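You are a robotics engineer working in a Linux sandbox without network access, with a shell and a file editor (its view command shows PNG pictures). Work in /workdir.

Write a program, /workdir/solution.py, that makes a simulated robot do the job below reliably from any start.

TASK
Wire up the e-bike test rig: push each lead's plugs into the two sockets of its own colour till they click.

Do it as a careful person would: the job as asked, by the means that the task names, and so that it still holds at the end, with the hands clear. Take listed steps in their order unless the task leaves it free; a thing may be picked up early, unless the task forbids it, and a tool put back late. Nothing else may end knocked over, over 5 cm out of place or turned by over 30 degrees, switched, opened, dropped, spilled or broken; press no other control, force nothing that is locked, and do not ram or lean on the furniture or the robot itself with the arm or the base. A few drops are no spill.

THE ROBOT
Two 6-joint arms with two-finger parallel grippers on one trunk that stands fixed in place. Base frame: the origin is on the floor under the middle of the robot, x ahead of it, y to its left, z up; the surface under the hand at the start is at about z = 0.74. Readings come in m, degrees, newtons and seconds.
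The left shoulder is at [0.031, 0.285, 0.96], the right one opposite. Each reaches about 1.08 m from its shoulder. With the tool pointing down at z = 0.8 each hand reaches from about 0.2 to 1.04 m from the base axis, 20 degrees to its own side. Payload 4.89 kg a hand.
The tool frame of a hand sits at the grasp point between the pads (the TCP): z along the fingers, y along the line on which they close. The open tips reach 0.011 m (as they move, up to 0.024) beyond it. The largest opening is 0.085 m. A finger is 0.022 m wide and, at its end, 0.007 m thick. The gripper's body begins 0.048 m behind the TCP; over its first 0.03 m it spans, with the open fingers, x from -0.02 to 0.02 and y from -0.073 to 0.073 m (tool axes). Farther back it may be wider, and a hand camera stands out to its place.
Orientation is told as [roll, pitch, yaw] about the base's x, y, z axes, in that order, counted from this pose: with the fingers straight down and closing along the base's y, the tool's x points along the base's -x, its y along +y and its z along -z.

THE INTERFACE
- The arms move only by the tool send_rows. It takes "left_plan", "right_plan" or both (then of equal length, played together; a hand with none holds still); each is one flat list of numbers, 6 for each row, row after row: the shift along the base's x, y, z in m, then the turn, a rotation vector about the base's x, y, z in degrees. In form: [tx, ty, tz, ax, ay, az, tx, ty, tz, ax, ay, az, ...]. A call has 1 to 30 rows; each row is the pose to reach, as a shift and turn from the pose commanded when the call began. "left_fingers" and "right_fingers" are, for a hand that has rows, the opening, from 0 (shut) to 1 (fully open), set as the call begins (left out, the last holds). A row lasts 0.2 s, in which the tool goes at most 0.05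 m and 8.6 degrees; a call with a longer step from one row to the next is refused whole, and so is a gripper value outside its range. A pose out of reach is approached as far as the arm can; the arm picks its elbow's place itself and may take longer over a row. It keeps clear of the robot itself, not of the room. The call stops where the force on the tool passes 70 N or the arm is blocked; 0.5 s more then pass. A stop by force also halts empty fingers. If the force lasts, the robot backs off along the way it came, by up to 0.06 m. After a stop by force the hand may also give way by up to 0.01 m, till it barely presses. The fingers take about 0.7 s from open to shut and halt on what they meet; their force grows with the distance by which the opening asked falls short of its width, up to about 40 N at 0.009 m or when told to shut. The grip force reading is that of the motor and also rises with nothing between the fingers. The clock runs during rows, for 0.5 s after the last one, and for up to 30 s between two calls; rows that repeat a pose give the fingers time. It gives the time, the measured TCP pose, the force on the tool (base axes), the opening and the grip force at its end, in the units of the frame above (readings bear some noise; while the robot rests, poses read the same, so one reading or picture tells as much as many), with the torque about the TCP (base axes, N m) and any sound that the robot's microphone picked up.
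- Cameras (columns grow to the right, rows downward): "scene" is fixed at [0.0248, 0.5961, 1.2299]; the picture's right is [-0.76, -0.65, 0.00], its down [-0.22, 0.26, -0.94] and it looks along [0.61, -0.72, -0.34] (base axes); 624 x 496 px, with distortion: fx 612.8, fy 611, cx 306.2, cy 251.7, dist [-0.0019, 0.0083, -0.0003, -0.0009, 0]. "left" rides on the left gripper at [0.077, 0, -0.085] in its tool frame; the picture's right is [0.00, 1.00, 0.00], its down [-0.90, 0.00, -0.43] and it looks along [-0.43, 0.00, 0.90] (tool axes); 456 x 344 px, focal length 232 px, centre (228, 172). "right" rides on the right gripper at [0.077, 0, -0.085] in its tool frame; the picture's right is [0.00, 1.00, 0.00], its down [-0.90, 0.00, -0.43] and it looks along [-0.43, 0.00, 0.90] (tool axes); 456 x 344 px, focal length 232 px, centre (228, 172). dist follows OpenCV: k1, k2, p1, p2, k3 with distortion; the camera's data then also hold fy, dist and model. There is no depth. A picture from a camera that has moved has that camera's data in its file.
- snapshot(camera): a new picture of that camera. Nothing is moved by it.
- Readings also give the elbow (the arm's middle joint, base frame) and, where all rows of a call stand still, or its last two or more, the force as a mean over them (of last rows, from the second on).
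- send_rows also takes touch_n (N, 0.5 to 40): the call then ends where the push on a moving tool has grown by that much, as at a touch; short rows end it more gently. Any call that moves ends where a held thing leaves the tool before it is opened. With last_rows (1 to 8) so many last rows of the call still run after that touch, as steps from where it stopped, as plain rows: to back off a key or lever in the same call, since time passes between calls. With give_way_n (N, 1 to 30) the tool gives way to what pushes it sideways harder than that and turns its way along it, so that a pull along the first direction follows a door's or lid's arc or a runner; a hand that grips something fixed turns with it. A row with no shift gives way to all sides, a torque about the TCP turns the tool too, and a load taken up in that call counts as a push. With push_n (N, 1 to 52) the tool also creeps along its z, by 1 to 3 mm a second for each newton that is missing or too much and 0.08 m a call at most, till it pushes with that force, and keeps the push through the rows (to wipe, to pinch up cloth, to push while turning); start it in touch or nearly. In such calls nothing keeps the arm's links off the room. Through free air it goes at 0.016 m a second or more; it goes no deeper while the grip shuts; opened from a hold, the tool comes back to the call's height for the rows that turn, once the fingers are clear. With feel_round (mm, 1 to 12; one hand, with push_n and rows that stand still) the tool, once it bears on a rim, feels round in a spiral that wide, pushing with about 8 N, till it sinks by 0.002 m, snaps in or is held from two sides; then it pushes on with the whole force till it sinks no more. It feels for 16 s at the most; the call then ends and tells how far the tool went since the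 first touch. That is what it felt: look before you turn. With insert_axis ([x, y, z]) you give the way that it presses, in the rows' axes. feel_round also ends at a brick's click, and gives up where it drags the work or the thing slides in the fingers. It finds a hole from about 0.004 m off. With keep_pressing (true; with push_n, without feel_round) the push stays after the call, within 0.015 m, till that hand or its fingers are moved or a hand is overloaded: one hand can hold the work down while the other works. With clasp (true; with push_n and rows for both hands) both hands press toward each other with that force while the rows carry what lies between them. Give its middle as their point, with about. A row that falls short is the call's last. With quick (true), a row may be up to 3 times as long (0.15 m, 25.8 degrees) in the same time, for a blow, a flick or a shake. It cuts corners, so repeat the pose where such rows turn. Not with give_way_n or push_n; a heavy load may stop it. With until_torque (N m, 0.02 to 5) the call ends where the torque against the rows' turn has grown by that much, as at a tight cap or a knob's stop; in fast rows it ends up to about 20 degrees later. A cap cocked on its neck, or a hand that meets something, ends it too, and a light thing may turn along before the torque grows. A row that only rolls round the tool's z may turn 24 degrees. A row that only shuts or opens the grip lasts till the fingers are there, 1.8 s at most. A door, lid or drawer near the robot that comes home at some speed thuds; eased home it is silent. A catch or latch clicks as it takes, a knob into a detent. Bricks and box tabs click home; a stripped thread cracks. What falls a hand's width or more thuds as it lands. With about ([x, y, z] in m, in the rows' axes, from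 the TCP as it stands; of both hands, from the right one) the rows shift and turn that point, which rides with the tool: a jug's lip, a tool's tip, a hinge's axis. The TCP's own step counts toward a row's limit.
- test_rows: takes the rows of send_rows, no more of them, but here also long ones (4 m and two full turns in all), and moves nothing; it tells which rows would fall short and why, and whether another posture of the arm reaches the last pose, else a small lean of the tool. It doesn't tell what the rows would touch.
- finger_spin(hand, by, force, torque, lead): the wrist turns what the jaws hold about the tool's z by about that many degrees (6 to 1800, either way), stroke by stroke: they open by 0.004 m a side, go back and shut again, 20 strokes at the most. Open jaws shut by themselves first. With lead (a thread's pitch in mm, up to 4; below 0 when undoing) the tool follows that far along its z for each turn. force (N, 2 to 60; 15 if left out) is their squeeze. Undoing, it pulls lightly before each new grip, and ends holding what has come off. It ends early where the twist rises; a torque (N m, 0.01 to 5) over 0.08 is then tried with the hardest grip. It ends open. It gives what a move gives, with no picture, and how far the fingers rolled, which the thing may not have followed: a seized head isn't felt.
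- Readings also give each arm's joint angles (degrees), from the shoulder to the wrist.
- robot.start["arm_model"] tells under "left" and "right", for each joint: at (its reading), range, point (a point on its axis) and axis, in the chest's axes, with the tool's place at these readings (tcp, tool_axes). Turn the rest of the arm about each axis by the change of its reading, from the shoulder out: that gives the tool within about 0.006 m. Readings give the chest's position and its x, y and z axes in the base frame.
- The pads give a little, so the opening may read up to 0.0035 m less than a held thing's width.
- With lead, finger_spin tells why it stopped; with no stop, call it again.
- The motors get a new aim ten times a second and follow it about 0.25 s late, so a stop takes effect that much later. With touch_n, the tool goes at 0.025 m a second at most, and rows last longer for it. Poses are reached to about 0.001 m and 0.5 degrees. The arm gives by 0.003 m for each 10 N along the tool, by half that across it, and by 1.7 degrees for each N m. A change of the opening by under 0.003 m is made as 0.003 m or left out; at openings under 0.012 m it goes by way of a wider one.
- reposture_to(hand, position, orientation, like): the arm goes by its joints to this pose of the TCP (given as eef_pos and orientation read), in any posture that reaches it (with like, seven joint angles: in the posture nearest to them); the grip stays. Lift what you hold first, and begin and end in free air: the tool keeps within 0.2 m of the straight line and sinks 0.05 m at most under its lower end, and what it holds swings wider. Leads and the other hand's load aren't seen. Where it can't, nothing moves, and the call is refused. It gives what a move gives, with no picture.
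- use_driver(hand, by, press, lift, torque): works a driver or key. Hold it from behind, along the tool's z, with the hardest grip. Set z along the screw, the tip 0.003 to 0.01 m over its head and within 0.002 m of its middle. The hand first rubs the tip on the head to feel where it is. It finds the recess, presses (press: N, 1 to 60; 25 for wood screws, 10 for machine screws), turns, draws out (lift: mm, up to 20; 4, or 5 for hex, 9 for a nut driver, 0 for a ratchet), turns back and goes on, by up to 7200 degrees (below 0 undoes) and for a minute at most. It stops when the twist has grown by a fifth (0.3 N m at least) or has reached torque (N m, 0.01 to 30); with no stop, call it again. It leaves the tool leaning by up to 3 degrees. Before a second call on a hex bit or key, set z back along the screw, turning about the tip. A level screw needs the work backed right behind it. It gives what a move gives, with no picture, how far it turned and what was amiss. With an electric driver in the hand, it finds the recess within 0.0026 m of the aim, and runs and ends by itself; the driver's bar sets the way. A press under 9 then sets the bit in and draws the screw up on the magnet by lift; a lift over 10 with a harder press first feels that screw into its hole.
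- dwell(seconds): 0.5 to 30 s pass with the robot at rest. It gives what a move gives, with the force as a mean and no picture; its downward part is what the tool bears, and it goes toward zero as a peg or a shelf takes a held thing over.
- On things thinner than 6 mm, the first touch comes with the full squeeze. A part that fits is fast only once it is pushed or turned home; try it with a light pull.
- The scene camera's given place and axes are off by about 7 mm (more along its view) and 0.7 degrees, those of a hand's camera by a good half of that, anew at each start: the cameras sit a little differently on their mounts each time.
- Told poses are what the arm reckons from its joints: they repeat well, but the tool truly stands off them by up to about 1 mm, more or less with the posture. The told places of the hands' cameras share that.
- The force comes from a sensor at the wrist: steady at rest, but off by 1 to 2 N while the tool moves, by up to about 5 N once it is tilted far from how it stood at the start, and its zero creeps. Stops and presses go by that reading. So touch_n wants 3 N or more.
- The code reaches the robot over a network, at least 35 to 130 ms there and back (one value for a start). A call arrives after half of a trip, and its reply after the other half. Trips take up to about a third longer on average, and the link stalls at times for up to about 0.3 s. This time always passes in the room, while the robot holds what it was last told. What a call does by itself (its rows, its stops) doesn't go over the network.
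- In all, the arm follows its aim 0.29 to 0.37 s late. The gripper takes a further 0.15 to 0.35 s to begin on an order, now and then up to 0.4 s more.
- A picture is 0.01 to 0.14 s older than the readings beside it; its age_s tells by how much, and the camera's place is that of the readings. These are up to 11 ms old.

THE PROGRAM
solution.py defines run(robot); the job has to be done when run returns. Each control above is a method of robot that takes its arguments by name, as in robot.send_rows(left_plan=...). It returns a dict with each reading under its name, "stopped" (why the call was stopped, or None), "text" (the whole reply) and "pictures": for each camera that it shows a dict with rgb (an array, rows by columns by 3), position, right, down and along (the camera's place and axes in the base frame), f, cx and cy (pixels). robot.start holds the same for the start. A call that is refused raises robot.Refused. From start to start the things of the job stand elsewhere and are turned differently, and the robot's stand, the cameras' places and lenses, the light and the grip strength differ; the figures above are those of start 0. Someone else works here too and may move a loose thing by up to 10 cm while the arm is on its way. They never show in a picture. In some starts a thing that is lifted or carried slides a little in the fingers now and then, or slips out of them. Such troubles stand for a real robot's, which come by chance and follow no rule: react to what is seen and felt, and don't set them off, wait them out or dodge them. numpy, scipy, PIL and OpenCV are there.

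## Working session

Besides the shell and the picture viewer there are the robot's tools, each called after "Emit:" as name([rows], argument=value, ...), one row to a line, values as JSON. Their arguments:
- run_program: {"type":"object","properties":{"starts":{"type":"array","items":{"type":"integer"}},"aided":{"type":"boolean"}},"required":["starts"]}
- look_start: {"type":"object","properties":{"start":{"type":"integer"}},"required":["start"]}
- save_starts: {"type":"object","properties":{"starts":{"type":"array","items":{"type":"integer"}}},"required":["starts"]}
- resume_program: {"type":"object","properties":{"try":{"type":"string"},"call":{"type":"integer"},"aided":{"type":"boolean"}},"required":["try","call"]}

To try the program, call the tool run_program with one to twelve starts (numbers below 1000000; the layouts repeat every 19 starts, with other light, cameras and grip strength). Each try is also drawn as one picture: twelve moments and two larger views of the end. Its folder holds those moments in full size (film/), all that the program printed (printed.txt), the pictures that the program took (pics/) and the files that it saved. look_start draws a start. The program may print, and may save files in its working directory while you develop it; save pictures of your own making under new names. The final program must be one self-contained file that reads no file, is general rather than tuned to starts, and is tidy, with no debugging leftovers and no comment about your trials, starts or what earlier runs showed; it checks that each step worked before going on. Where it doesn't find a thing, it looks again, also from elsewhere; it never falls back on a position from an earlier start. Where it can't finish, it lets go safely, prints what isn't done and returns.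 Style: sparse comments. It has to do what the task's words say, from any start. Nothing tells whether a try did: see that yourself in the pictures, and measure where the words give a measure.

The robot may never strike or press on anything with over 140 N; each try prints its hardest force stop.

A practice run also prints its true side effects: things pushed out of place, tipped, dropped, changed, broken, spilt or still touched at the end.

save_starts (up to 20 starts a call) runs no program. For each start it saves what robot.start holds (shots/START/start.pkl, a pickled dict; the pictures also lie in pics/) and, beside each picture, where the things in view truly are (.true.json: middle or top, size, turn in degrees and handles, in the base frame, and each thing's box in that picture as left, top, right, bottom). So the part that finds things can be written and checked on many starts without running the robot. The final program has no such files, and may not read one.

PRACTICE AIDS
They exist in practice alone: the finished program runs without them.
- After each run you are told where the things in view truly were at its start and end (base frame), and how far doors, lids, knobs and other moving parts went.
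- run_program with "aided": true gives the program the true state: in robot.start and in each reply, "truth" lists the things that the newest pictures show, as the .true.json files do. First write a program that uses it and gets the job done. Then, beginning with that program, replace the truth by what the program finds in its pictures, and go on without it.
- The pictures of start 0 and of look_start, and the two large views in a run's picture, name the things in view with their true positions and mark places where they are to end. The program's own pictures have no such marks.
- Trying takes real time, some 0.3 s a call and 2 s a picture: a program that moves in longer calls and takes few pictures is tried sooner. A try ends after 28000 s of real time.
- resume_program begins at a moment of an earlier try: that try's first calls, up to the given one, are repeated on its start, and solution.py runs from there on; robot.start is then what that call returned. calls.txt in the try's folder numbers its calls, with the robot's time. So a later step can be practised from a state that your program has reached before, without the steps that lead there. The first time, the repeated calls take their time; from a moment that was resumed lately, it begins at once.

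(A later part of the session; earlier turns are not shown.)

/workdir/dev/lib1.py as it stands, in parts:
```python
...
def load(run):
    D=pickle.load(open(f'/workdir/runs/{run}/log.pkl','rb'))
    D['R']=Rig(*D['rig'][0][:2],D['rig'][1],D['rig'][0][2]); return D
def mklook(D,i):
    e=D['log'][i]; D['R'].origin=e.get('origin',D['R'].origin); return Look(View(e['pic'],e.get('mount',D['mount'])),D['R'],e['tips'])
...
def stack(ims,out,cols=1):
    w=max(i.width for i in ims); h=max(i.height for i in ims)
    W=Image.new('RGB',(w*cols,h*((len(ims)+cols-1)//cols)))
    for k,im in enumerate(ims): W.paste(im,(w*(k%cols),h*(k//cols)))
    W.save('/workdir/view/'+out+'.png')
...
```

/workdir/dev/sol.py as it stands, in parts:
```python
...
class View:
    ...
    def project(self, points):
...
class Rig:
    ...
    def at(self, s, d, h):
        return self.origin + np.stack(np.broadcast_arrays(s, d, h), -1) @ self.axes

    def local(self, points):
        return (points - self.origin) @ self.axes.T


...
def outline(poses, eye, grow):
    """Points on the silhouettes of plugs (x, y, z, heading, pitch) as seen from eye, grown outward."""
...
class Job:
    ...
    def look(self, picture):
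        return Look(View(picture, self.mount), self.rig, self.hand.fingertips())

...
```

View /workdir/view/a.png

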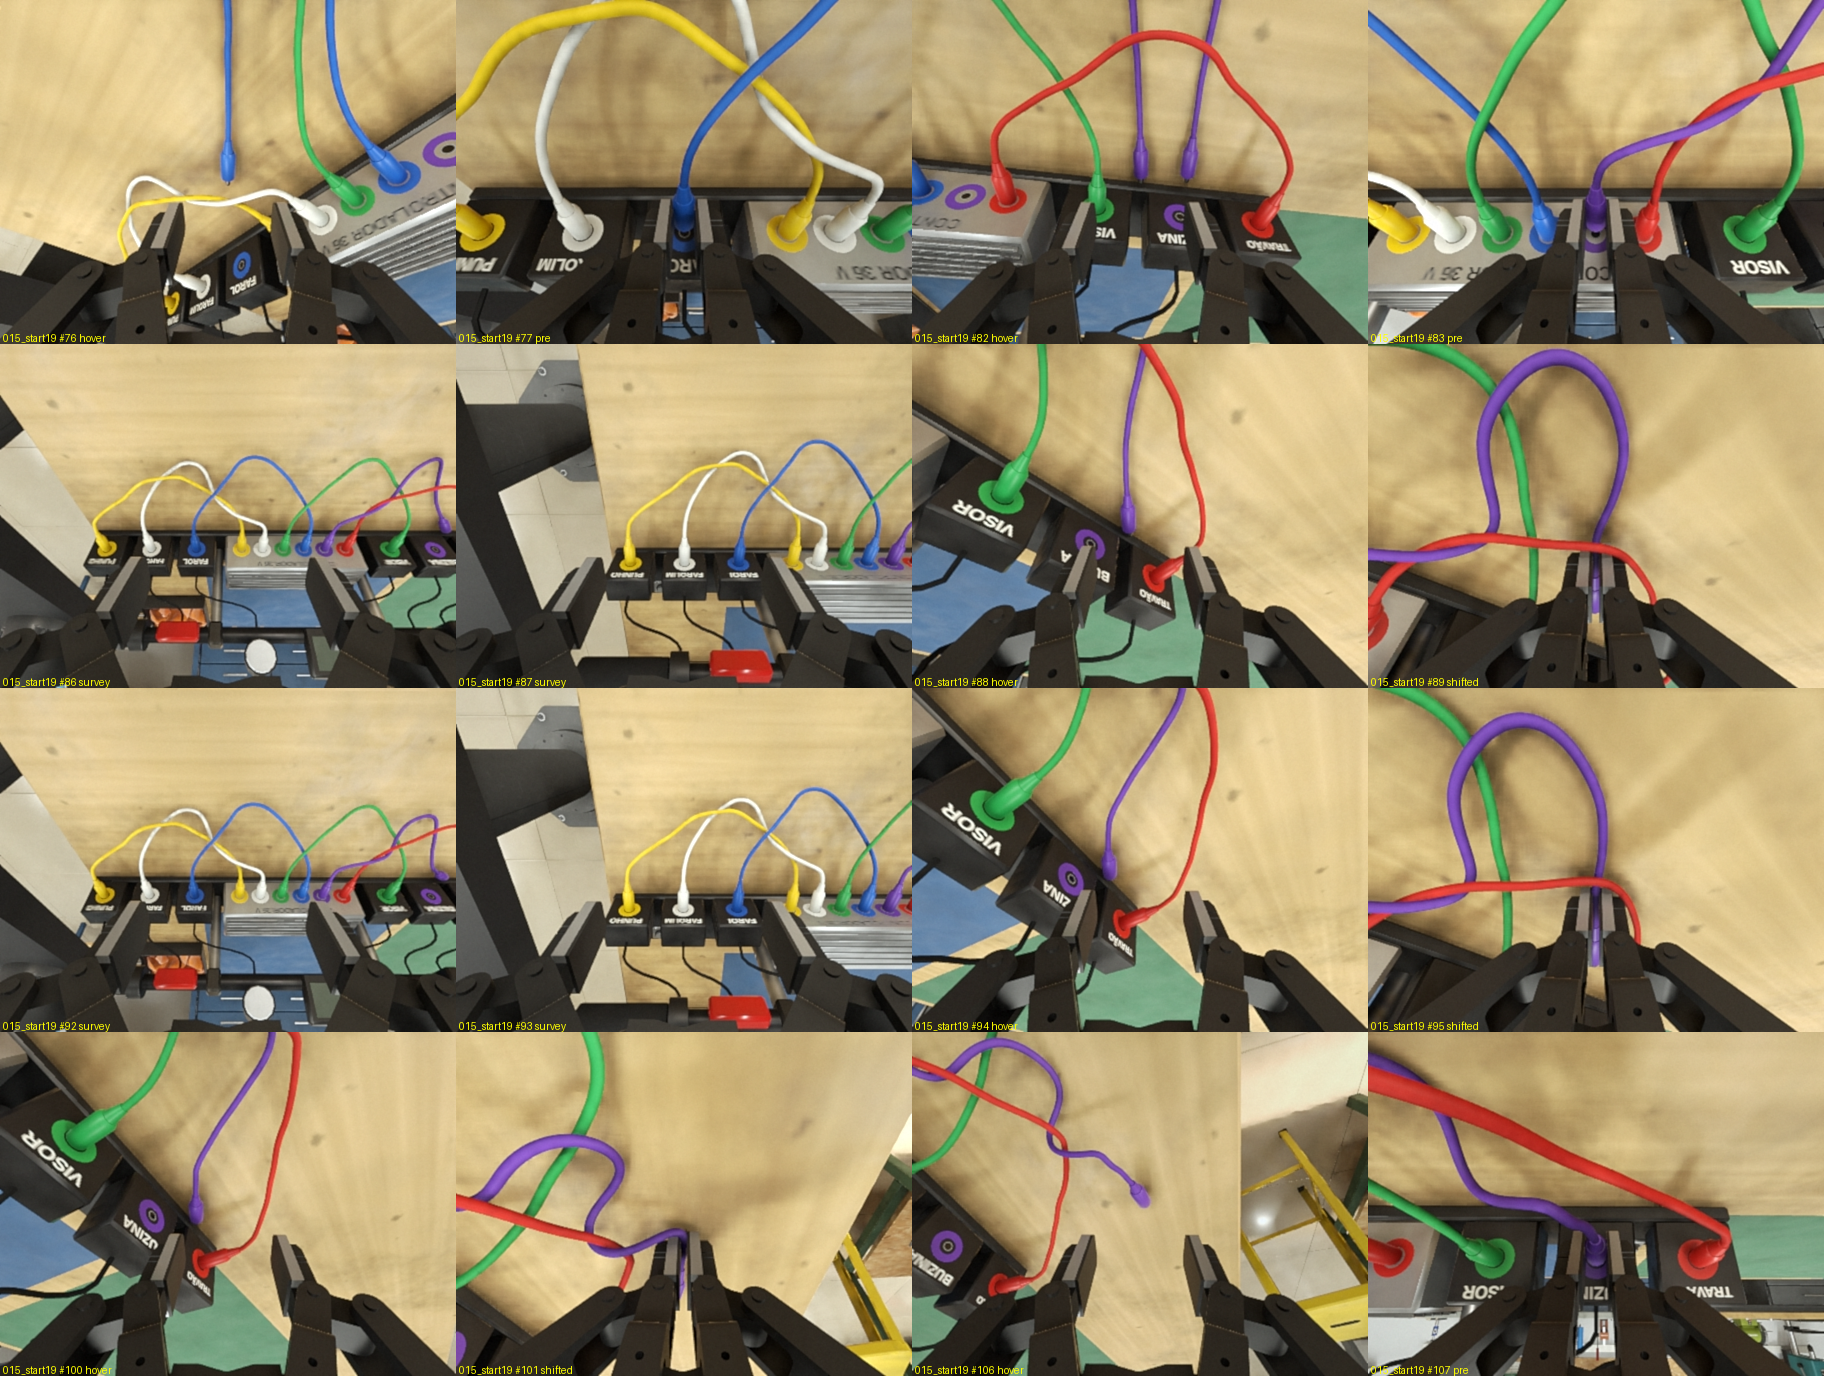

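```bash
cd /workdir/dev; for p in 26:48 30:12 34:66; do sed -n "/^#${p#*:} /,/^#/p" ../runs/015_start${p%:*}/trace.txt | cut -c1-330 | head -n -1; done; for s in 26 30 34 28; do grep -ho "aside [-0-9.]* up [-0-9]*" ../runs/015_start$s/trace.txt | tr '\n' ';' | sed 's/aside //g'; echo; done; cat > t_pre.py <<'E'
from lib1 import *
import collections
ims=[]
for a in sys.argv[1:]:
    run,ii=a.split(':'); D=load(run)
    for i in ii.split(','):
        e=D['log'][int(i)]; look=mklook(D,int(i)); rig=D['R']; v=look.view; pose=np.r_[e['p']+e['R']@e['held'],rig.inward,0]
        im=Image.fromarray(e['pic']['rgb']).crop((190,130,266,270)).resize((76*4,140*4),Image.LANCZOS); dr=ImageDraw.Draw(im)
        s=min(D['places'].values(),key=lambda s:abs(s-rig.local(pose[:3])[0]))
        ring=rig.at(s+0.0072*np.cos(np.arange(16)*np.pi/8),0,0.04+0.0072*np.sin(np.arange(16)*np.pi/8))
        for u,w in np.concatenate([v.project(outline(pose[None],v.position,0))[0],v.project(ring)]): dr.ellipse(((u+.5-190)*4-1,(w+.5-130)*4-1,(u+.5-190)*4+1,(w+.5-130)*4+1),fill=(255,0,255))
        dr.text((2,2),f"{run} {i}",fill=(0,0,0)); ims.append(im)
stack(ims,'a',7)
E
python t_pre.py 015_start26:53,47 015_start30:17,23 015_start34:71,59
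```

```text
#48 call 222 t372 real 886 seated 8
   yel(-241,97,9 -23/-2 0.92) to -80 [g23 g15 y16 y10]
   body 0.0  grip at [-241.   97.    9.] r6 face -23 lean 15 open 25 low 1.5 entry None exit [-0.  0.] cost 0.0
   short 0.4 width 12.4
   pre held [-0.1  0.  19.5] aside -0.2 up 1
   push | 22.6 24N 
   !! t416 stopped in row 2 (left hand): it sank and bears again, or is held from two sides; the commanded pose is now the measured one F [-0.1, 0.5, 1.2]
   feel [ 0.25  22.497 -0.652]  [-0.5, -14.0, -42.9]: s z of: [150.0, -190.0] the left tool went since the first touch: [0.0005, -0.0017, 0.0016] chest position: [0.0, 0.0001, 0.96] chest axes: [[1.0, -0.0001, 0.0001], [0.0001, 1.0, 0.0], [-0.0001, 0.0, 1.0]] stopped in row 2 (left hand): it sank and bears again, or is held from
   push | 22.4 10N  | 22.4 21N  | 21.1 26N  | 18.6 27N  | 16.6 30N  | 13.7 32N  | 11.4 32N  | 9.8 36N  | 9.6 43N 
   again -80 width 12.4
   push | 18.5 16N  | 16.9 19N  | 14.1 19N snap | 13.6 30N 
#12 call 75 t128 real 300 seated 2
   yel(-236,148,6 28/0 0.91) to -80 [r12 r13 p14 p14 b11 b14 g15 g14 y13 y11]
   body 0.0  grip at [-236.  148.    6.] r6 face 28 lean 15 open 25 low 0.6 entry None exit [-0.  0.] cost 0.0
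   short 0.3 width 12.5
   pre held [-0.6  0.  22.1] aside 0.0 up -1
   push | 24.1 27N 
   !! t176 stopped in row 2 (left hand): it sank and bears again, or is held from two sides; the commanded pose is now the measured one F [-0.3, 2.6, 0.8]
   feel [ 0.005 21.672 -6.03 ]  [0.2, -12.0, -89.6]: ol's z of: [110.0, -230.0] the left tool went since the first touch: [-0.001, -0.0036, -0.0041] chest position: [0.0, -0.0001, 0.9599] chest axes: [[1.0, -0.0001, 0.0], [0.0001, 1.0, 0.0], [0.0, 0.0, 1.0]] stopped in row 2 (left hand): it sank and bears again, or is held from 
   push | 21.3 12N  | 21.2 18N  | 21.1 27N  | 19.9 34N  | 17.9 37N  | 15.3 39N  | 12.7 39N  | 9.3 38N 
   again -80 width 12.7
   push | 18.2 13N  | 17.4 19N  | 16.4 25N  | 13.7 26N  | 12.1 30N snap | 10.8 37N 
#66 call 293 t529 real 1253 seated 10
   whi(-244,153,9 -71/-1 0.90) to -220 [w9 w12] err [1.4 1.1 2.8]
   body 0.0  grip at [-244.  153.    9.] r6 face -71 lean 15 open 25 low 1.0 entry None exit [-0.  0.] cost 0.0
   short -0.2 width 12.9
   pre held [-0.4  0.  18.8] aside 0.0 up -1 true [-0.9  0.4 21.6] tilt 88
   push | 25.0 33N 
   !! t568 stopped in row 2 (left hand): it sank and bears again, or is held from two sides; the commanded pose is now the measured one F [0.5, 0.1, -1.3]
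   feel [ 0.308 20.578  1.341]  [0.4, -13.5, -90.1]: ool's z of: [120.0, -220.0] the left tool went since the first touch: [0.0007, -0.0051, 0.003] chest position: [-0.0001, -0.0, 0.9599] chest axes: [[1.0, 0.0, 0.0], [0.0, 1.0, -0.0001], [0.0, 0.0001, 1.0]] stopped in row 2 (left hand): it sank and bears again, or is held from 
   push | 20.7 13N  | 17.4 11N  | 16.1 17N snap | 16.0 24N 
1.5 up 0;0.5 up -1;-0.2 up 1;0.0 up 1;0.2 up 1;-0.2 up 1;0.0 up 0;0.5 up 0;-0.2 up 1;-0.5 up 2;0.5 up 1;-0.5 up 0;
-0.8 up -3;-0.5 up 1;0.0 up -1;0.0 up 2;0.0 up 1;0.0 up 0;0.0 up 1;0.0 up 0;0.0 up 0;-0.2 up 2;0.0 up 2;0.0 up 1;
0.5 up 1;0.0 up 2;-0.2 up 0;0.2 up 1;-0.2 up 0;0.0 up -3;0.0 up 1;0.0 up 0;0.2 up 1;0.0 up 1;0.0 up -1;0.2 up 0;
0.2 up 0;0.0 up 1;0.0 up 0;0.0 up 1;0.0 up 0;0.0 up 1;0.2 up 1;0.0 up -1;-0.2 up 0;0.0 up 1;0.2 up 1;0.0 up 2;
```

View /workdir/view/a.png

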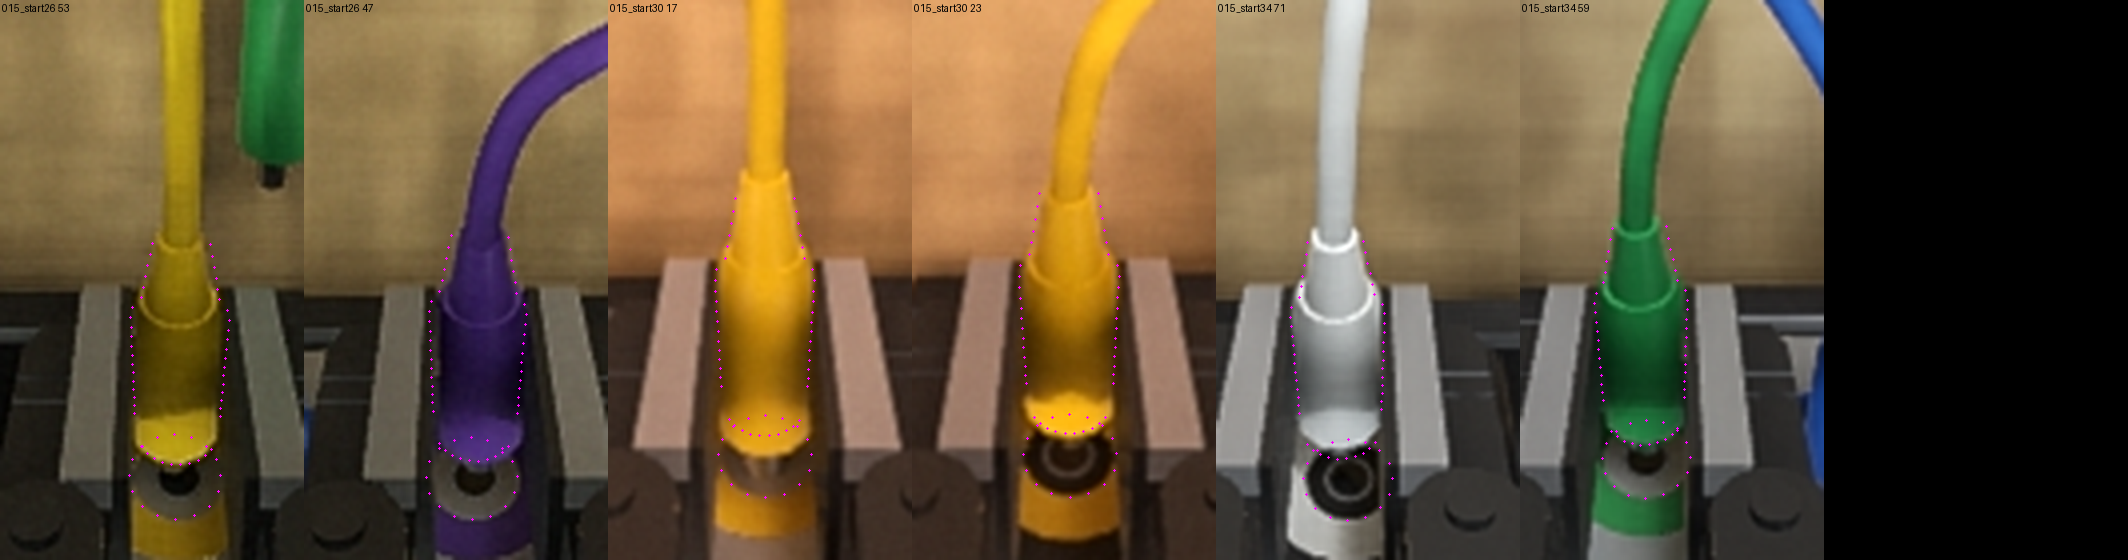

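```bash
cd /workdir/runs; grep -A1 -h "again" 01[2-5]_start*/trace.txt | grep -v "^--" | paste - - | sed 's/  */ /g' | awk '{print}' | cut -c1-150 | awk '{ok=1; for(i=1;i<=NF;i++) if($i ~ /N$/ && $(i-1)+0<17.8) ok=0; if(!ok||/snap/||/width 0/) print; n++} END{print n}'; grep -l LOST 01*_start*/trace.txt; grep -c again 01[2-5]_start*/trace.txt | grep -v ":0"
```

```text
 again -290 width 12.4	 push | 18.3 15N | 18.1 23N | 17.7 30N 
 again -150 width 12.8	 push | 18.4 15N | 17.8 24N | 17.4 30N 
 again -48 width 12.8	 push | 18.5 12N | 18.2 22N | 17.3 29N 
 again -16 width 13.6	 push | 18.4 15N | 17.9 22N | 16.4 25N 
 again 48 width 13.2	 push | 18.3 13N | 18.0 22N | 17.5 27N 
 push | 16.1 9N | 16.0 16N | 15.9 23N | 15.8 30N 	 !! t238 stopped in row 2 (left hand): it sank and bears again, or is held from two sides; the comma
 push | 19.3 10N | 16.7 12N | 15.1 19N snap | 14.9 27N 	 !! t609 stopped in row 2 (left hand): it sank and bears again, or is held from two sides; the
 push | 20.1 9N | 19.5 15N | 15.5 13N snap | 15.3 19N 	 again 16 width 0.0
#24 call 122 t211 real 524 seated 3 LOST {0.016}	 again 16 width 0.0
 push | 20.6 10N | 18.9 13N | 15.9 14N snap | 15.8 21N 	 !! t216 stopped in row 2 (left hand): it sank and bears again, or is held from two sides; the
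 push | 18.6 10N | 15.0 8N snap | 14.8 17N 	 again -290 width 12.8
 push | 18.7 16N | 18.6 24N | 16.5 29N 	 again -220 width 12.8
 push | 18.8 16N | 18.6 23N | 17.6 32N 	 again -80 width 12.4
 push | 19.2 15N | 19.0 21N | 16.9 25N 	 again 48 width 12.8
 push | 21.0 8N | 20.3 14N | 17.2 14N snap | 15.8 19N 	 !! t66 stopped in row 2 (left hand): it sank and bears again, or is held from two sides; the c
 feel [-2.95 16.327 -5.137] snap [-1.9, -11.3, -45.5]: 40.0, -210.0] the left tool went since the first touch: [0.0054, -0.0091, -0.0039] chest positi
 push | 21.5 12N | 18.8 13N | 16.6 15N snap | 16.3 26N 	 again -290 width 12.7
 push | 19.3 12N | 19.0 21N | 17.1 27N 	 again -80 width 12.7
 again -80 width 12.4	 push | 18.5 16N | 16.9 19N | 14.1 19N snap | 13.6 30N 
 push | 21.3 12N | 21.2 18N | 21.1 27N | 19.9 34N | 17.9 37N | 15.3 39N | 12.7 39N | 9.3 38N 	 again -80 width 12.7
 push | 18.2 13N | 17.4 19N | 16.4 25N | 13.7 26N | 12.1 30N snap | 10.8 37N 	 !! t568 stopped in row 2 (left hand): it sank and bears again, or is he
70
014_start15/trace.txt
013_start4/trace.txt:10
013_start6/trace.txt:10
014_start10/trace.txt:2
014_start11/trace.txt:2
014_start12/trace.txt:2
014_start13/trace.txt:2
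014_start14/trace.txt:2
014_start15/trace.txt:4
014_start16/trace.txt:2
014_start17/trace.txt:2
014_start18/trace.txt:13
014_start7/trace.txt:2
014_start8/trace.txt:2
014_start9/trace.txt:4
015_start19/trace.txt:11
015_start26/trace.txt:3
015_start30/trace.txt:3
015_start34/trace.txt:2
```

```bash
cd /workdir/dev && wc -l p_*.py && cat build.py && cat p_job.py
```

```text
  124 p_base.py
  113 p_dbg.py
  113 p_hand.py
  355 p_job.py
  430 p_plan.py
  279 p_plug.py
   67 p_ring.py
 1481 total
import sys,os
os.chdir('/workdir/dev')
parts=['p_base','p_ring','p_plug','p_hand','p_plan','p_job']
src=''.join(open(p+'.py').read() for p in parts)
final='final' in sys.argv
if final: src=''.join(l for l in src.splitlines(True) if not l.rstrip().endswith('#dbg'))
else: src+=open('p_dbg.py').read()
for extra in sys.argv[1:]:
    if extra.endswith('.py'): src+=open(extra).read()
compile(src,'solution.py','exec')
open('/workdir/solution.py','w').write(src)
if not final: open('/workdir/dev/sol.py','w').write(src)
print(len(src.splitlines()),'lines')


# Places for the hand's camera: s, d, h, then the tool's lean and turn in degrees.
OVERVIEW = (0.0, 0.30, 0.34, 20, 0)
RING_VIEWS = [(-0.22, 0.19, 0.12, 45, 0), (-0.10, 0.16, 0.12, 45, 35), (0.0, 0.15, 0.17, 20, 0),
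              (0.10, 0.16, 0.12, 45, -35), (0.22, 0.19, 0.12, 45, 0)]
LEAD_VIEWS = [(-0.22, 0.185, 0.28, 0, 0), (-0.10, 0.30, 0.24, 22, 0), (0.12, 0.185, 0.28, 0, 0),
              (0.22, 0.29, 0.22, 22, 0)]
OTHER_VIEWS = [(-0.26, 0.28, 0.24, 15, 0), (-0.12, 0.17, 0.22, 0, 0), (0.0, 0.30, 0.22, 22, 0),
               (0.08, 0.17, 0.22, 0, 0), (0.24, 0.24, 0.25, 10, 0)]
CARRY_HEIGHT = 0.066
STANDOFF, ENTERED = PIN_TIP + 0.006, PIN_TIP - 0.002
LIGHT_TOUCH, CARRY_TOUCH, FIRM_PUSH, HARDEST_PUSH = 5, 7, 24, 46
MOST_ROUNDS = 45


class Job:
    def __init__(self, robot):
        self.hand, self.idle_hand = Hand(robot, "left"), Hand(robot, "right")
        self.rig, self.mount, self.places = None, np.zeros(6), {}
        self.filled, self.doubtful = {}, {}
        self.failures, self.tried, self.setbacks = [], [], dict.fromkeys(COLOURS, 0)

    def travel(self, *poses, opening=None, berth=0.008, **options):
        """Move through poses, swerving where the hand would come near the rig."""
        hand, path = self.hand, [(self.hand.aim, self.hand.aim_axes)]
        for pose in poses:
            path += between(path[-1], pose, 0.035)
        width = max(hand.width, opening or 0)
        swerved = [(p + self.rig.axes[1] * max(berth - rig_clearance(self.rig, p, r, width), 0), r) for p, r in path]
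        return hand.move(*swerved[1:], opening=opening, **options)

    def go_to_view(self, s, d, h, lean, turn):
        axes = tool_axes(self.rig.inward + np.radians(turn), lean)
        position = within_reach(self.rig.at(s, d, h) - axes @ CAMERA_ON_TOOL, axes)
        self.travel((position, axes), opening=FULL_OPENING, berth=0.03, rest=1)

    def picture_from(self, *place):
        self.go_to_view(*place)
        return self.hand.picture()

    def look(self, picture):
        return Look(View(picture, self.mount), self.rig, self.hand.fingertips())

    def locate_rig(self):
        """Find the rig roughly, then measure it and the hand camera's seat from the rings; False if not found."""
        self.idle_hand.move((np.array([0.42, -0.60, 1.20]), None))
        for lookout in (None, (0.45, 0.25, -70), (0.65, 0.2, -90), (0.35, 0.15, -30)):
            if lookout:
                self.hand.move((np.array([*lookout[:2], 1.1]), tool_axes(np.radians(lookout[2]), 15)), rest=1)
            score, self.rig = search_rig(View(self.hand.picture(None if lookout else "scene")))
            if score < 0.2:
                continue
            pictures = [self.picture_from(*OVERVIEW)]
            score, self.rig = search_rig(View(pictures[0]))
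            if score < 0.2:
                continue
            pictures += [self.picture_from(*place) for place in RING_VIEWS]
            measured = calibrate(pictures, self.rig)
            if measured:
                self.rig, self.mount, places = measured
                self.places = dict(zip([s for colour in COLOURS for s in SOCKETS[colour]], places))
                note_rig(self)  #dbg
                return True
            self.go_to_view(*OVERVIEW)
        return False

    def survey(self):
        """Look over the leads, and again from elsewhere if a plug is missing."""
        scenes = []
        for views in (LEAD_VIEWS, OTHER_VIEWS):
            looks = []
            for place in views[::-1] if self.rig.local(self.hand.position)[0] > 0 else views:
                looks.append(self.look(self.picture_from(*place)))
                note_look(self, "survey" if views is LEAD_VIEWS else "other", looks[-1])  #dbg
            scenes.append(Scene(looks, self.rig, self.filled))
            note_scene(self, scenes[-1])  #dbg
            if not scenes[-1].missing():
                self.filled = dict(scenes[-1].seated)
                break
        return max(scenes, key=lambda scene: len(scene.loose()) + len(scene.seated))

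    def look_closer(self, scene, plug):
        """The plug as seen again from just above it, or None if it no longer lies there."""
        heading = self.rig.inward + np.clip(wrap(plug.heading - self.rig.inward), -1.3, 1.3)
        axes = tool_axes(heading, 15)
        position = within_reach(plug.centre - 0.095 * axes[:, 2], axes)
        self.travel((position + 0.03 * UP, axes), (position, axes), opening=0.05, rest=1)
        look = self.look(self.hand.picture())
        note_look(self, "hover", look)  #dbg
        return scene.refine(look, plug)

    def doubt_all(self):
        """A cable may have been tugged: every plug that is in by now is to be pressed once more."""
        self.doubtful = {**dict.fromkeys(self.filled, FIRM_PUSH), **self.doubtful}

    def rise(self, opening, among_cables=True):
        """Let go and draw the fingers straight back out; if they catch on a cable, wriggle them free."""
        hand = self.hand
        hand.move(opening=opening, rest=3)
        bottom = hand.aim
        lift = hand.axes[:, 2] * max(0.1 - self.rig.local(bottom)[2], 0.01) / hand.axes[2, 2]
        if among_cables:
            for aside in (0, 0.012, -0.012):
                if hand.move((bottom + lift + aside * hand.axes[:, 1], None), step=0.005, touch_n=LIGHT_TOUCH):
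                    return
                self.doubt_all()
                hand.move((bottom + 0.15 * lift, None), step=0.005, touch_n=2 * LIGHT_TOUCH)
        hand.move((bottom + lift, None), step=0.015)

    def take(self, grip):
        """Close the fingers at the grip; whether they hold one thing of the expected width. If not, they leave."""
        hand, shoulders = self.hand, grip.entry is not None
        entry = grip.entry if shoulders else 0.0
        above = grip.raised(ENTRY_HEIGHT) + entry
        if not self.travel((above, grip.axes), berth=0.001, rest=2, opening=0.0 if shoulders else grip.opening):
            return False
        hand.settle(above, grip.axes, 0.0008)
        careful = dict(step=0.005, touch_n=LIGHT_TOUCH)
        if shoulders:
            hover = grip.raised(grip.over)
            if not (hand.move((hover + entry, None), **careful) and hand.move((hover, None), **careful)):
                note_look(self, "blocked", self.look(hand.picture()))  #dbg
                self.doubt_all()
                hand.move((np.r_[(hover + entry)[:2], hand.aim[2]], None), **careful)
                self.rise(0.0)
                return False
            hand.move(opening=grip.opening, rest=3)
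        hand.move((grip.position, None), **careful)
        short = hand.position[2] - grip.position[2]
        if short < 0.0025:
            hand.move(opening=0.0, rest=4)
            note(self, "short %.1f width %.1f" % (short * 1e3, hand.width * 1e3))  #dbg
            if holds(hand, grip.radius):
                return True
        else:
            self.doubt_all()
        note(self, "not taken, short %.1f" % (short * 1e3))  #dbg
        note_look(self, "blocked", self.look(hand.picture()))  #dbg
        self.rise(grip.opening)
        return False

    def bring(self, grip, *poses):
        """Carry what is held out from among the cables and through poses; if it snags or slips, give it up."""
        hand = self.hand
        lifted = grip.raised(CLEAR_LIFT)
        path = [(lifted, grip.axes), (lifted + grip.exit, grip.axes), *poses]
        if self.travel(*path, berth=0.001, step=0.02, touch_n=CARRY_TOUCH, rest=1) and holds(hand, grip.radius):
            return True
        note(self, "bring failed at %s w %.1f" % (self.rig.local(hand.position), hand.width * 1e3))  #dbg
        note_look(self, "snag", self.look(hand.picture()))  #dbg
        if holds(hand, grip.radius):
            self.doubt_all()
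            legs = [np.linspace(a[0], b[0], 20) for a, b in zip(path, path[1:])]
            leg = np.argmin([np.linalg.norm(points - hand.position, axis=1).min() for points in legs])
            self.travel(*path[leg:0:-1], berth=0.001, step=0.02, touch_n=2 * CARRY_TOUCH)
            self.lower(grip.position[2])
        self.rise(grip.opening)
        return False

    def lower(self, level):
        hand = self.hand
        hand.move((np.r_[hand.aim[:2], level + 0.001], None), step=0.005, touch_n=LIGHT_TOUCH)

    def shift_plug(self, grip, goal):
        """Bring a plug that can't be taken for good where it lies to a free place."""
        place, position, axes, lift = goal
        note_grip(self, "shift to %s turn %.0f lift %.0f" % ((self.rig.local(place) * 1e3).round()[:2], np.degrees(Rotation.from_matrix(axes @ grip.axes.T).as_rotvec()[2]), lift * 1e3), grip)  #dbg
        lifted = grip.raised(max(position[2] + lift - grip.position[2], CLEAR_LIFT)) + grip.exit
        if self.take(grip) and self.bring(grip, (lifted, grip.axes), (np.r_[position[:2], lifted[2]], axes)):
            self.tried.append(place)
            self.lower(position[2])
            note_look(self, "shifted", self.look(self.hand.picture()))  #dbg
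            self.rise(grip.opening)
        else:
            self.failures.append(grip.point)

    def socket_pose(self, s, held, lean):
        """The tool's pose with the held plug's middle in the socket's mouth, rolled as far as the reach needs."""
        for roll in range(0, 46, 5):
            axes = tool_axes(self.rig.inward, lean, roll)
            mouth = self.rig.at(self.places[s], 0, SOCKET_HEIGHT) - axes @ held
            if stretch(mouth + (CARRY_HEIGHT - SOCKET_HEIGHT) * UP, axes) < LONGEST_STRETCH:
                break
        return mouth, axes

    def plug_in(self, scene, plug, grip, s):
        """Take the plug and push it into the socket at s; whether it went in."""
        hand, outward = self.hand, self.rig.axes[1]
        if not self.take(grip):
            self.failures.append(grip.point)
            return False
        held, lean = (plug.centre - hand.position) @ hand.axes * (1, 0, 1), grip.lean - np.degrees(plug.pitch)
        mouth, axes = self.socket_pose(s, held, lean)
        above = mouth + (STANDOFF + 0.008) * outward + (CARRY_HEIGHT - SOCKET_HEIGHT) * UP
        lifted = grip.raised(above[2] - grip.position[2]) + grip.exit
        if not self.bring(grip, (lifted, grip.axes), (above, axes), (mouth + STANDOFF * outward, axes)):
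            self.failures.append(grip.point)
            return False
        if self.sits_true(plug.colour, held) and self.insert(s, *self.socket_pose(s, held, lean)):
            self.filled[s] = plug.colour
            return True
        hand.move((mouth + STANDOFF * outward, axes), (above, axes), step=0.01)
        _, goal = choose_goal(scene, plug, grip, free_places(scene, plug, s, self.tried))
        position, axes = goal[1:3] if goal else (grip.position + grip.exit, grip.axes)
        note(self, "lay down at %s" % (self.rig.local(position) * 1e3).round())  #dbg
        self.travel((np.r_[position[:2], above[2]], axes), berth=0.001, step=0.02, touch_n=CARRY_TOUCH)
        self.lower(position[2])
        self.rise(grip.opening)
        return False

    def sits_true(self, colour, held):
        """Whether the plug hasn't slid in the fingers. If it shows to one side, the camera sits off by that much."""
        hand, look = self.hand, self.look(self.hand.picture())
        centre = hand.position + hand.axes @ held
        aside, up = tail_offset(look, colour, centre, -self.rig.axes[1], hand.axes[:, 1])
        note_held(self, "pre", colour, held, look, "aside %.1f up %.0f" % (aside * 1e3, up * 1e3))  #dbg
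        if abs(up) > 0.0045 + 0.0005 * self.setbacks[colour]:
            return False
        self.mount[0] -= 0.8 * aside
        self.rig.origin -= 0.8 * aside * self.rig.axes[0]
        return True

    def insert(self, s, mouth, axes):
        """Push the held plug home and let go of it; False, still holding it, if it didn't find the hole."""
        hand, ready = self.hand, mouth + STANDOFF * self.rig.axes[1]
        hand.move((ready, axes), rest=1)
        hand.settle(ready, axes, 0.0004)
        clicked, depth = self.push(mouth, PLUG_FRONT, HARDEST_PUSH)
        if not clicked and depth > ENTERED:
            clicked, depth = self.feel_in(s, mouth, axes)
        if not clicked and depth > ENTERED:
            return False
        self.doubtful.pop(s, None)
        self.rise(0.02, among_cables=False)
        if not clicked:
            self.press_again(s, HARDEST_PUSH)
        return True

    def push(self, mouth, start, most):
        """Push the held plug on in steps till it clicks or resists; whether it clicked, and how far out it stayed."""
        hand, outward = self.hand, self.rig.axes[1]
        idle, clicked = hand.force, False
        trail = ""  #dbg
        for d in np.arange(start - 0.001, -0.006, -0.003):
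            hand.move((mouth + d * outward, None), step=0.003, rest=1)
            depth, force = (hand.position - mouth) @ outward, (hand.force - idle) @ outward
            trail += " | %.1f %.0fN %s" % (depth * 1e3, force, hand.heard)  #dbg
            if clicked:
                break
            clicked = "snap" in hand.heard
            if not clicked and (hand.halted or force > (FIRM_PUSH - 4 if depth > ENTERED else most)):
                break
        note(self, "push" + trail)  #dbg
        hand.move((hand.position - 0.0007 * outward, None), step=0.004)
        return clicked, depth

    def feel_in(self, s, mouth, axes):
        """The pin bears on the socket's rim: feel round for the hole, square up about the pin and push on there."""
        hand, outward = self.hand, self.rig.axes[1]
        pin = (self.rig.at(self.places[s], -PIN_TIP, SOCKET_HEIGHT) - mouth) @ axes
        hand.shift(0.0015 * outward)
        hand.move(rest=2, push_n=12, feel_round=6, insert_axis=(-outward).tolist())
        hand.aim, hand.aim_axes = hand.position, hand.axes
        snapped, position = "snap" in hand.heard, hand.position + (hand.axes - axes) @ pin
        note(self, "feel %s %s %s: %s" % (self.rig.axes @ (position - mouth) * 1e3, hand.heard, hand.reply["left_orientation"], hand.reply["text"][-330:].replace("\n", " ")))  #dbg
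        hand.move((position, axes))
        depth = (position - mouth) @ outward
        clicked, depth = self.push(position - depth * outward, depth - 0.003, FIRM_PUSH if snapped else HARDEST_PUSH)
        return clicked or snapped, depth

    def press_again(self, s, most):
        """Take the plug in the socket at s a little farther back and press it home."""
        hand, outward = self.hand, self.rig.axes[1]
        mouth, axes = self.socket_pose(s, np.array([0.0, 0.0, 0.0205]), 15)
        start = PLUG_FRONT + 0.003
        position = mouth + start * outward
        self.travel((position - 0.075 * axes[:, 2], axes), opening=0.02, berth=0.001, rest=3)
        if hand.move((position, None), step=0.005, touch_n=CARRY_TOUCH):
            hand.move(opening=0.0, rest=4)
            note(self, "again %.0f width %.1f" % (s * 1e3, hand.width * 1e3))  #dbg
            if holds(hand, PLUG_RADIUS):
                self.push(mouth, start - 0.004, most)
        self.rise(0.02, among_cables=False)

    def appraise(self, scene, plug, s):
        """The best firm grip on the plug, and how much speaks against bringing it straight to the socket at s."""
        grip = body_grip(scene, plug)
        if not grip:
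            return None, np.inf
        caught = scene.caught(plug, grip, s) * max(BLOCKED - self.setbacks[plug.colour], 3)
        return grip, grip.cost + caught + SHUN * count_near(self.failures, plug.centre, 0.01)

    def advance(self, scene):
        """Plug in the plug that makes the least trouble, or shift it to where it can be taken."""
        options = [(trouble + self.setbacks[plug.colour] + 0.6 * min(self.appraise(scene, plug, s)[1], BLOCKED),
                    s, plug) for trouble, plug, s in rank_openings(scene)]
        _, s, rough = min(options, key=lambda option: option[0])
        plug = self.look_closer(scene, rough)
        note_plug(self, ("" if plug else "GONE ") + "to %.0f [%s]" % (s * 1e3, " ".join("%s%.0f" % (p.colour[0], c) for c, _, p in options)), plug or rough)  #dbg
        if plug:
            grip, effort = self.appraise(scene, plug, s)
            plan = plan_shift(scene, plug, s, self.failures, self.tried) if effort > BLOCKED / 2 else None
            note_grip(self, "body %.1f %s%s" % (effort, grip and "".join(c[0] for c in scene.arcs_over(plug, grip)), " plan %.1f" % plan[0] if plan else ""), grip)  #dbg
            if plan and plan[0] < 2 * effort - 6:
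                self.shift_plug(*plan[1:])
            elif grip and self.plug_in(scene, plug, grip, s):
                return
        self.setbacks[rough.colour] += 1

    def uncover(self, scene):
        """Move the cable of a plug that doesn't show, so that it comes into view; False if there is no way to."""
        for colour in scene.missing():
            plug = scene.presumed(colour)
            plan = plug and plan_shift(scene, plug, scene.vacant[colour][0], self.failures, self.tried)
            if plan:
                note_plug(self, "UNCOVER to 0", plug)  #dbg
                self.shift_plug(*plan[1:])
                return True
        return False

    def wire(self):
        """Work till every socket holds its plug or nothing more can be done; the last survey."""
        scene = self.survey()
        for _ in range(MOST_ROUNDS):
            if scene.loose():
                self.advance(scene)
            elif self.doubtful:
                doubtful, self.doubtful = self.doubtful, {}
                for s in sorted(set(doubtful) & set(scene.seated)):
                    self.press_again(s, doubtful[s])
            elif not self.uncover(scene):
                break
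            scene = self.survey()
        return scene


def holds(hand, radius):
    return 1.6 * radius - 0.002 < hand.width < 2 * radius + 0.002


def within_reach(position, axes):
    while stretch(position, axes) > LONGEST_STRETCH:
        position = position + 0.02 * (SHOULDER - position) * (1, 1, 0)
    return position


def run(robot):
    job = Job(robot)
    if not job.locate_rig():
        print("The rig's sockets were not found; nothing is plugged in.")
        return
    scene = job.wire()
    missing = [colour for colour, places in scene.vacant.items() for _ in places]
    print("Not plugged in: " + ", ".join(missing) if missing else "All twelve plugs are in.")
```

```bash
cd /workdir/dev && cat p_base.py p_hand.py
```

```text
import functools
import itertools

import cv2
import numpy as np
from scipy.optimize import least_squares
from scipy.spatial import cKDTree
from scipy.spatial.distance import cdist
from scipy.spatial.transform import Rotation

UP = np.array([0.0, 0.0, 1.0])
COLOURS = ["red", "purple", "blue", "green", "white", "yellow"]
HUES = {"red": (358, 14), "purple": (268, 22), "blue": (216, 18), "green": (135, 35), "yellow": (51, 9)}

# Places along the rig's face, from the controller's middle: (on the controller, on the part's own box).
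SOCKETS = {"red": (0.080, 0.290), "purple": (0.048, 0.220), "blue": (0.016, -0.150),
           "green": (-0.016, 0.150), "white": (-0.048, -0.220), "yellow": (-0.080, -0.290)}
BENCH_Z = 0.74
SOCKET_HEIGHT = 0.040
RING_OUTER, RING_INNER = 0.0135, 0.0072


def unit(angle):
    return np.array([np.cos(angle), np.sin(angle), 0.0])


def wrap(angle):
    return (angle + np.pi) % (2 * np.pi) - np.pi


def turned(vector, angle):
    return Rotation.from_rotvec(angle * UP).apply(vector)


class View:
    """A picture with its camera; mount is a correction (shift, turn) in the camera's own axes."""

    def __init__(self, picture, mount=np.zeros(6)):
        self.picture = picture
        self.rgb = np.asarray(picture["rgb"])
        told = np.column_stack([picture["right"], picture["down"], picture["along"]])
        self.position = np.asarray(picture["position"]) + told @ mount[:3]
        self.axes = told @ Rotation.from_rotvec(mount[3:]).as_matrix()
        self.focal = np.array([picture["f"], picture.get("fy", picture["f"])])
        self.centre = np.array([picture["cx"], picture["cy"]]) - 0.5
        self.dist = picture.get("dist")

    def project(self, points):
        local = (points - self.position) @ self.axes
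        xy = local[..., :2] / np.maximum(local[..., 2:], 1e-3)
        if self.dist is not None:
            k1, k2, p1, p2, k3 = self.dist
            x, y = xy[..., 0], xy[..., 1]
            r2 = np.minimum(x * x + y * y, 2.0)
            gain = 1 + r2 * (k1 + r2 * (k2 + r2 * k3))
            xy = np.stack([x * gain + 2 * p1 * x * y + p2 * (r2 + 2 * x * x),
                           y * gain + 2 * p2 * x * y + p1 * (r2 + 2 * y * y)], -1)
        return xy * self.focal + self.centre

    def sample(self, image, points):
        return sample(image, self.project(points))


def sample(image, pixels):
    """The image's values at pixels (column, row), 0 outside it."""
    grid = np.clip(pixels, -9, 9999).astype(np.float32).reshape(-1, 2)
    rows = np.resize(grid, (len(grid) // 256 + 1, 256, 2))
    values = cv2.remap(image, rows, None, cv2.INTER_LINEAR).reshape((-1,) + image.shape[2:])
    return values[:len(grid)].reshape(pixels.shape[:-1] + image.shape[2:])


class Rig:
    """The rig's frame: s along the sockets' face, d out of it, h above the bench."""

    def __init__(self, x, y, yaw, bench=BENCH_Z):
        self.yaw, self.bench = yaw, bench
        self.origin = np.array([x, y, bench])
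        self.axes = np.array([unit(yaw), unit(yaw + np.pi / 2), UP])
        self.inward = yaw - np.pi / 2

    def at(self, s, d, h):
        return self.origin + np.stack(np.broadcast_arrays(s, d, h), -1) @ self.axes

    def local(self, points):
        return (points - self.origin) @ self.axes.T


def hue_maps(rgb):
    hue, saturation, value = cv2.split(cv2.cvtColor(rgb.astype(np.float32) / 255, cv2.COLOR_RGB2HSV))
    maps = {}
    for colour, (middle, spread) in HUES.items():
        off = (hue - middle + 180) % 360 - 180
        floor = 0.5 if colour == "yellow" else 0.2
        maps[colour] = (np.exp(-0.5 * (off / spread) ** 2) * np.clip((saturation - floor) / 0.2, 0, 1)
                        * np.clip((value - 0.08) / 0.1, 0, 1)).astype(np.float32)
    return maps


def search_rig(view):
    """The rig's pose that lays its row of coloured rings best over the picture, and how well it fits."""
    maps = hue_maps(view.rgb)
    step = 0.004
    xs, ys = np.arange(0.0, 1.3, step), np.arange(-0.7, 0.7, step)
    grid = np.stack(np.broadcast_arrays(xs[None], ys[:, None], BENCH_Z + SOCKET_HEIGHT), -1)
    best = (0.0, None)
    for sector in np.radians(np.arange(-45, 106, 30)):
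        on = [0.0103 * (np.cos(a) * unit(sector) + np.sin(a) * UP) for a in np.arange(8) * np.pi / 4]
        off = [0.019 * UP, -0.019 * UP, 0 * UP]
        pixels = [view.project(grid + offset) for offset in on + off]
        rings = {}
        for colour, image in maps.items():
            values = np.array([sample(image, p) for p in pixels])
            ring = np.clip(values[:8].mean(0) - values[8:].mean(0), 0, 1)
            rings[colour] = cv2.GaussianBlur(cv2.dilate(ring, np.ones((3, 3))), (0, 0), 0.8)
        for yaw in sector + np.radians(np.arange(-15, 15, 0.75)):
            total = 0
            for colour, ring in rings.items():
                for s in SOCKETS[colour]:
                    shift = np.column_stack([np.eye(2), -s * unit(yaw)[:2] / step])
                    total = total + cv2.warpAffine(ring, shift, ring.shape[::-1])
            row, column = np.unravel_index(total.argmax(), total.shape)
            if total[row, column] / 10 > best[0]:
                best = (total[row, column] / 10, Rig(xs[column], ys[row], yaw))
    return best


TOOL_DOWN = np.diag([-1.0, 1.0, -1.0])
CAMERA_ON_TOOL = np.array([0.077, 0.0, -0.085])
FULL_OPENING = 0.085
TIP, HALF_FINGER = 0.0238, 0.011
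SHOULDER = np.array([0.06, 0.42, 0.96])
LONGEST_STRETCH = 0.811


def tool_axes(heading, lean, roll=0.0):
    """Fingers down, leaning towards the heading (degrees), the camera behind them; rolled about the heading."""
    return Rotation.from_euler("yxz", [-np.radians(lean), np.radians(roll), heading]).as_matrix() @ TOOL_DOWN


def stretch(position, axes):
    """How far the left arm's wrist must be from its shoulder for this pose of the tool."""
    wrist = position - 0.242 * axes[:, 2] - SHOULDER
    bearing = np.arctan2(wrist[1], wrist[0]) + np.arcsin(min(0.134 / np.hypot(*wrist[:2]), 1))
    link = np.cross(axes[:, 2], unit(bearing + np.pi / 2))
    wrist = wrist - 0.1 * link / np.linalg.norm(link)
    return np.hypot(wrist @ unit(bearing), wrist[2])


def reachable(position, axes):
    wrist = position - 0.242 * axes[:, 2]
    return 0.19 < stretch(position, axes) < LONGEST_STRETCH and np.hypot(*wrist[:2]) > 0.25


def hand_corners(opening):
    """The outermost points of fingers, links, body and camera, in the tool's axes."""
    half = opening / 2
    corners = [(x * sign, y, z) for sign in (1, -1) for x, y, z in (
        (0.011, half + 0.007, TIP), (0.011, half + 0.013, 0.016), (0.015, half + 0.027, -0.02),
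        (0.015, max(0.064, half + 0.035), -0.06), (0.027, 0.027, -0.1), (0.027, 0.027, -0.2),
        (0.038, 0, -0.1), (0.038, 0, -0.2), (0, 0.038, -0.1), (0, 0.038, -0.2))]
    corners += [(-0.054, 0.015, -0.085), (-0.054, 0.015, -0.125), (0.085, 0.015, -0.083), (0.099, 0.015, -0.106)]
    return np.array([(x, y * sign, z) for x, y, z in corners for sign in (1, -1)])


def rig_clearance(rig, position, axes, opening):
    """How far the hand keeps in front of the rig's plinth, face and handlebar."""
    s, d, h = rig.local(position + hand_corners(opening) @ axes.T).T
    front = np.select([h < 0.015, h < 0.085], [0.007, 0.001], -0.014)
    return np.max([d - front, np.abs(s) - 0.37, h - 0.24], axis=0).min()


def between(start, goal, step):
    (position, axes), (goal_position, goal_axes) = start, goal
    turn = Rotation.from_matrix(goal_axes @ axes.T).as_rotvec()
    count = int(max(np.linalg.norm(goal_position - position) / step, np.linalg.norm(turn) / 0.13)) + 1
    return [(position + (goal_position - position) * share, Rotation.from_rotvec(turn * share).as_matrix() @ axes)
            for share in np.arange(1, count + 1) / count]


class Hand:
    """One arm: what it last read, and the pose that it was last told to take (aim)."""

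    def __init__(self, robot, side):
        self.robot, self.side = robot, side
        self.read(robot.start)
        self.aim, self.aim_axes = self.position, self.axes

    def read(self, reply):
        self.reply = reply  #dbg
        angles = reply[self.side + "_orientation"]
        self.axes = Rotation.from_euler("xyz", angles, degrees=True).as_matrix() @ TOOL_DOWN
        self.position = np.array(reply[self.side + "_eef_pos"])
        self.force = np.array(reply[self.side + "_ft_force"])
        self.width = reply[self.side + "_grip_width"]
        self.heard = str(reply.get("heard") or "")
        self.halted = bool(reply.get("stopped")) or "out of reach" in reply.get("text", "")
        note_reply(reply)  #dbg

    def move(self, *poses, step=0.04, opening=None, rest=0, **options):
        """Go through poses (position, axes or None); False if the arm was stopped or fell short."""
        path = [(self.aim, self.aim_axes)]
        for position, axes in poses:
            path += between(path[-1], (position, path[-1][1] if axes is None else axes), step)
        path = path[1:] + path[-1:] * rest
        if opening is not None:
            options[self.side + "_fingers"] = float(opening / FULL_OPENING)
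        while path:
            part, path = path[:30], path[30:]
            plan = [np.r_[p - self.aim, Rotation.from_matrix(r @ self.aim_axes.T).as_rotvec(degrees=True)]
                    for p, r in part]
            self.read(self.robot.send_rows(**{self.side + "_plan": np.ravel(plan).tolist()}, **options))
            if self.halted:
                self.aim, self.aim_axes = self.position, self.axes
                return False
            self.aim, self.aim_axes = part[-1]
        return True

    def shift(self, by, **options):
        return self.move((self.aim + by, None), **options)

    def settle(self, position, axes, tolerance):
        """In free air, trim the aim till the measured pose is the one wanted."""
        for _ in range(3):
            turn = Rotation.from_matrix(axes @ self.axes.T).magnitude()
            if np.linalg.norm(position - self.position) < tolerance and turn < 0.012:
                break
            self.aim, self.aim_axes = self.position, self.axes
            self.move((position, axes), rest=1)

    def fingertips(self):
        """The inner corners of the fingertips on the camera's side."""
        reach = TIP - 0.0125 * (self.width / FULL_OPENING) ** 2
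        return self.position + np.array([(HALF_FINGER, y * self.width, reach) for y in (-0.5, 0.5)]) @ self.axes.T

    def picture(self, camera=None):
        camera = camera or self.side
        return self.robot.snapshot(camera=camera)["pictures"][camera]
```

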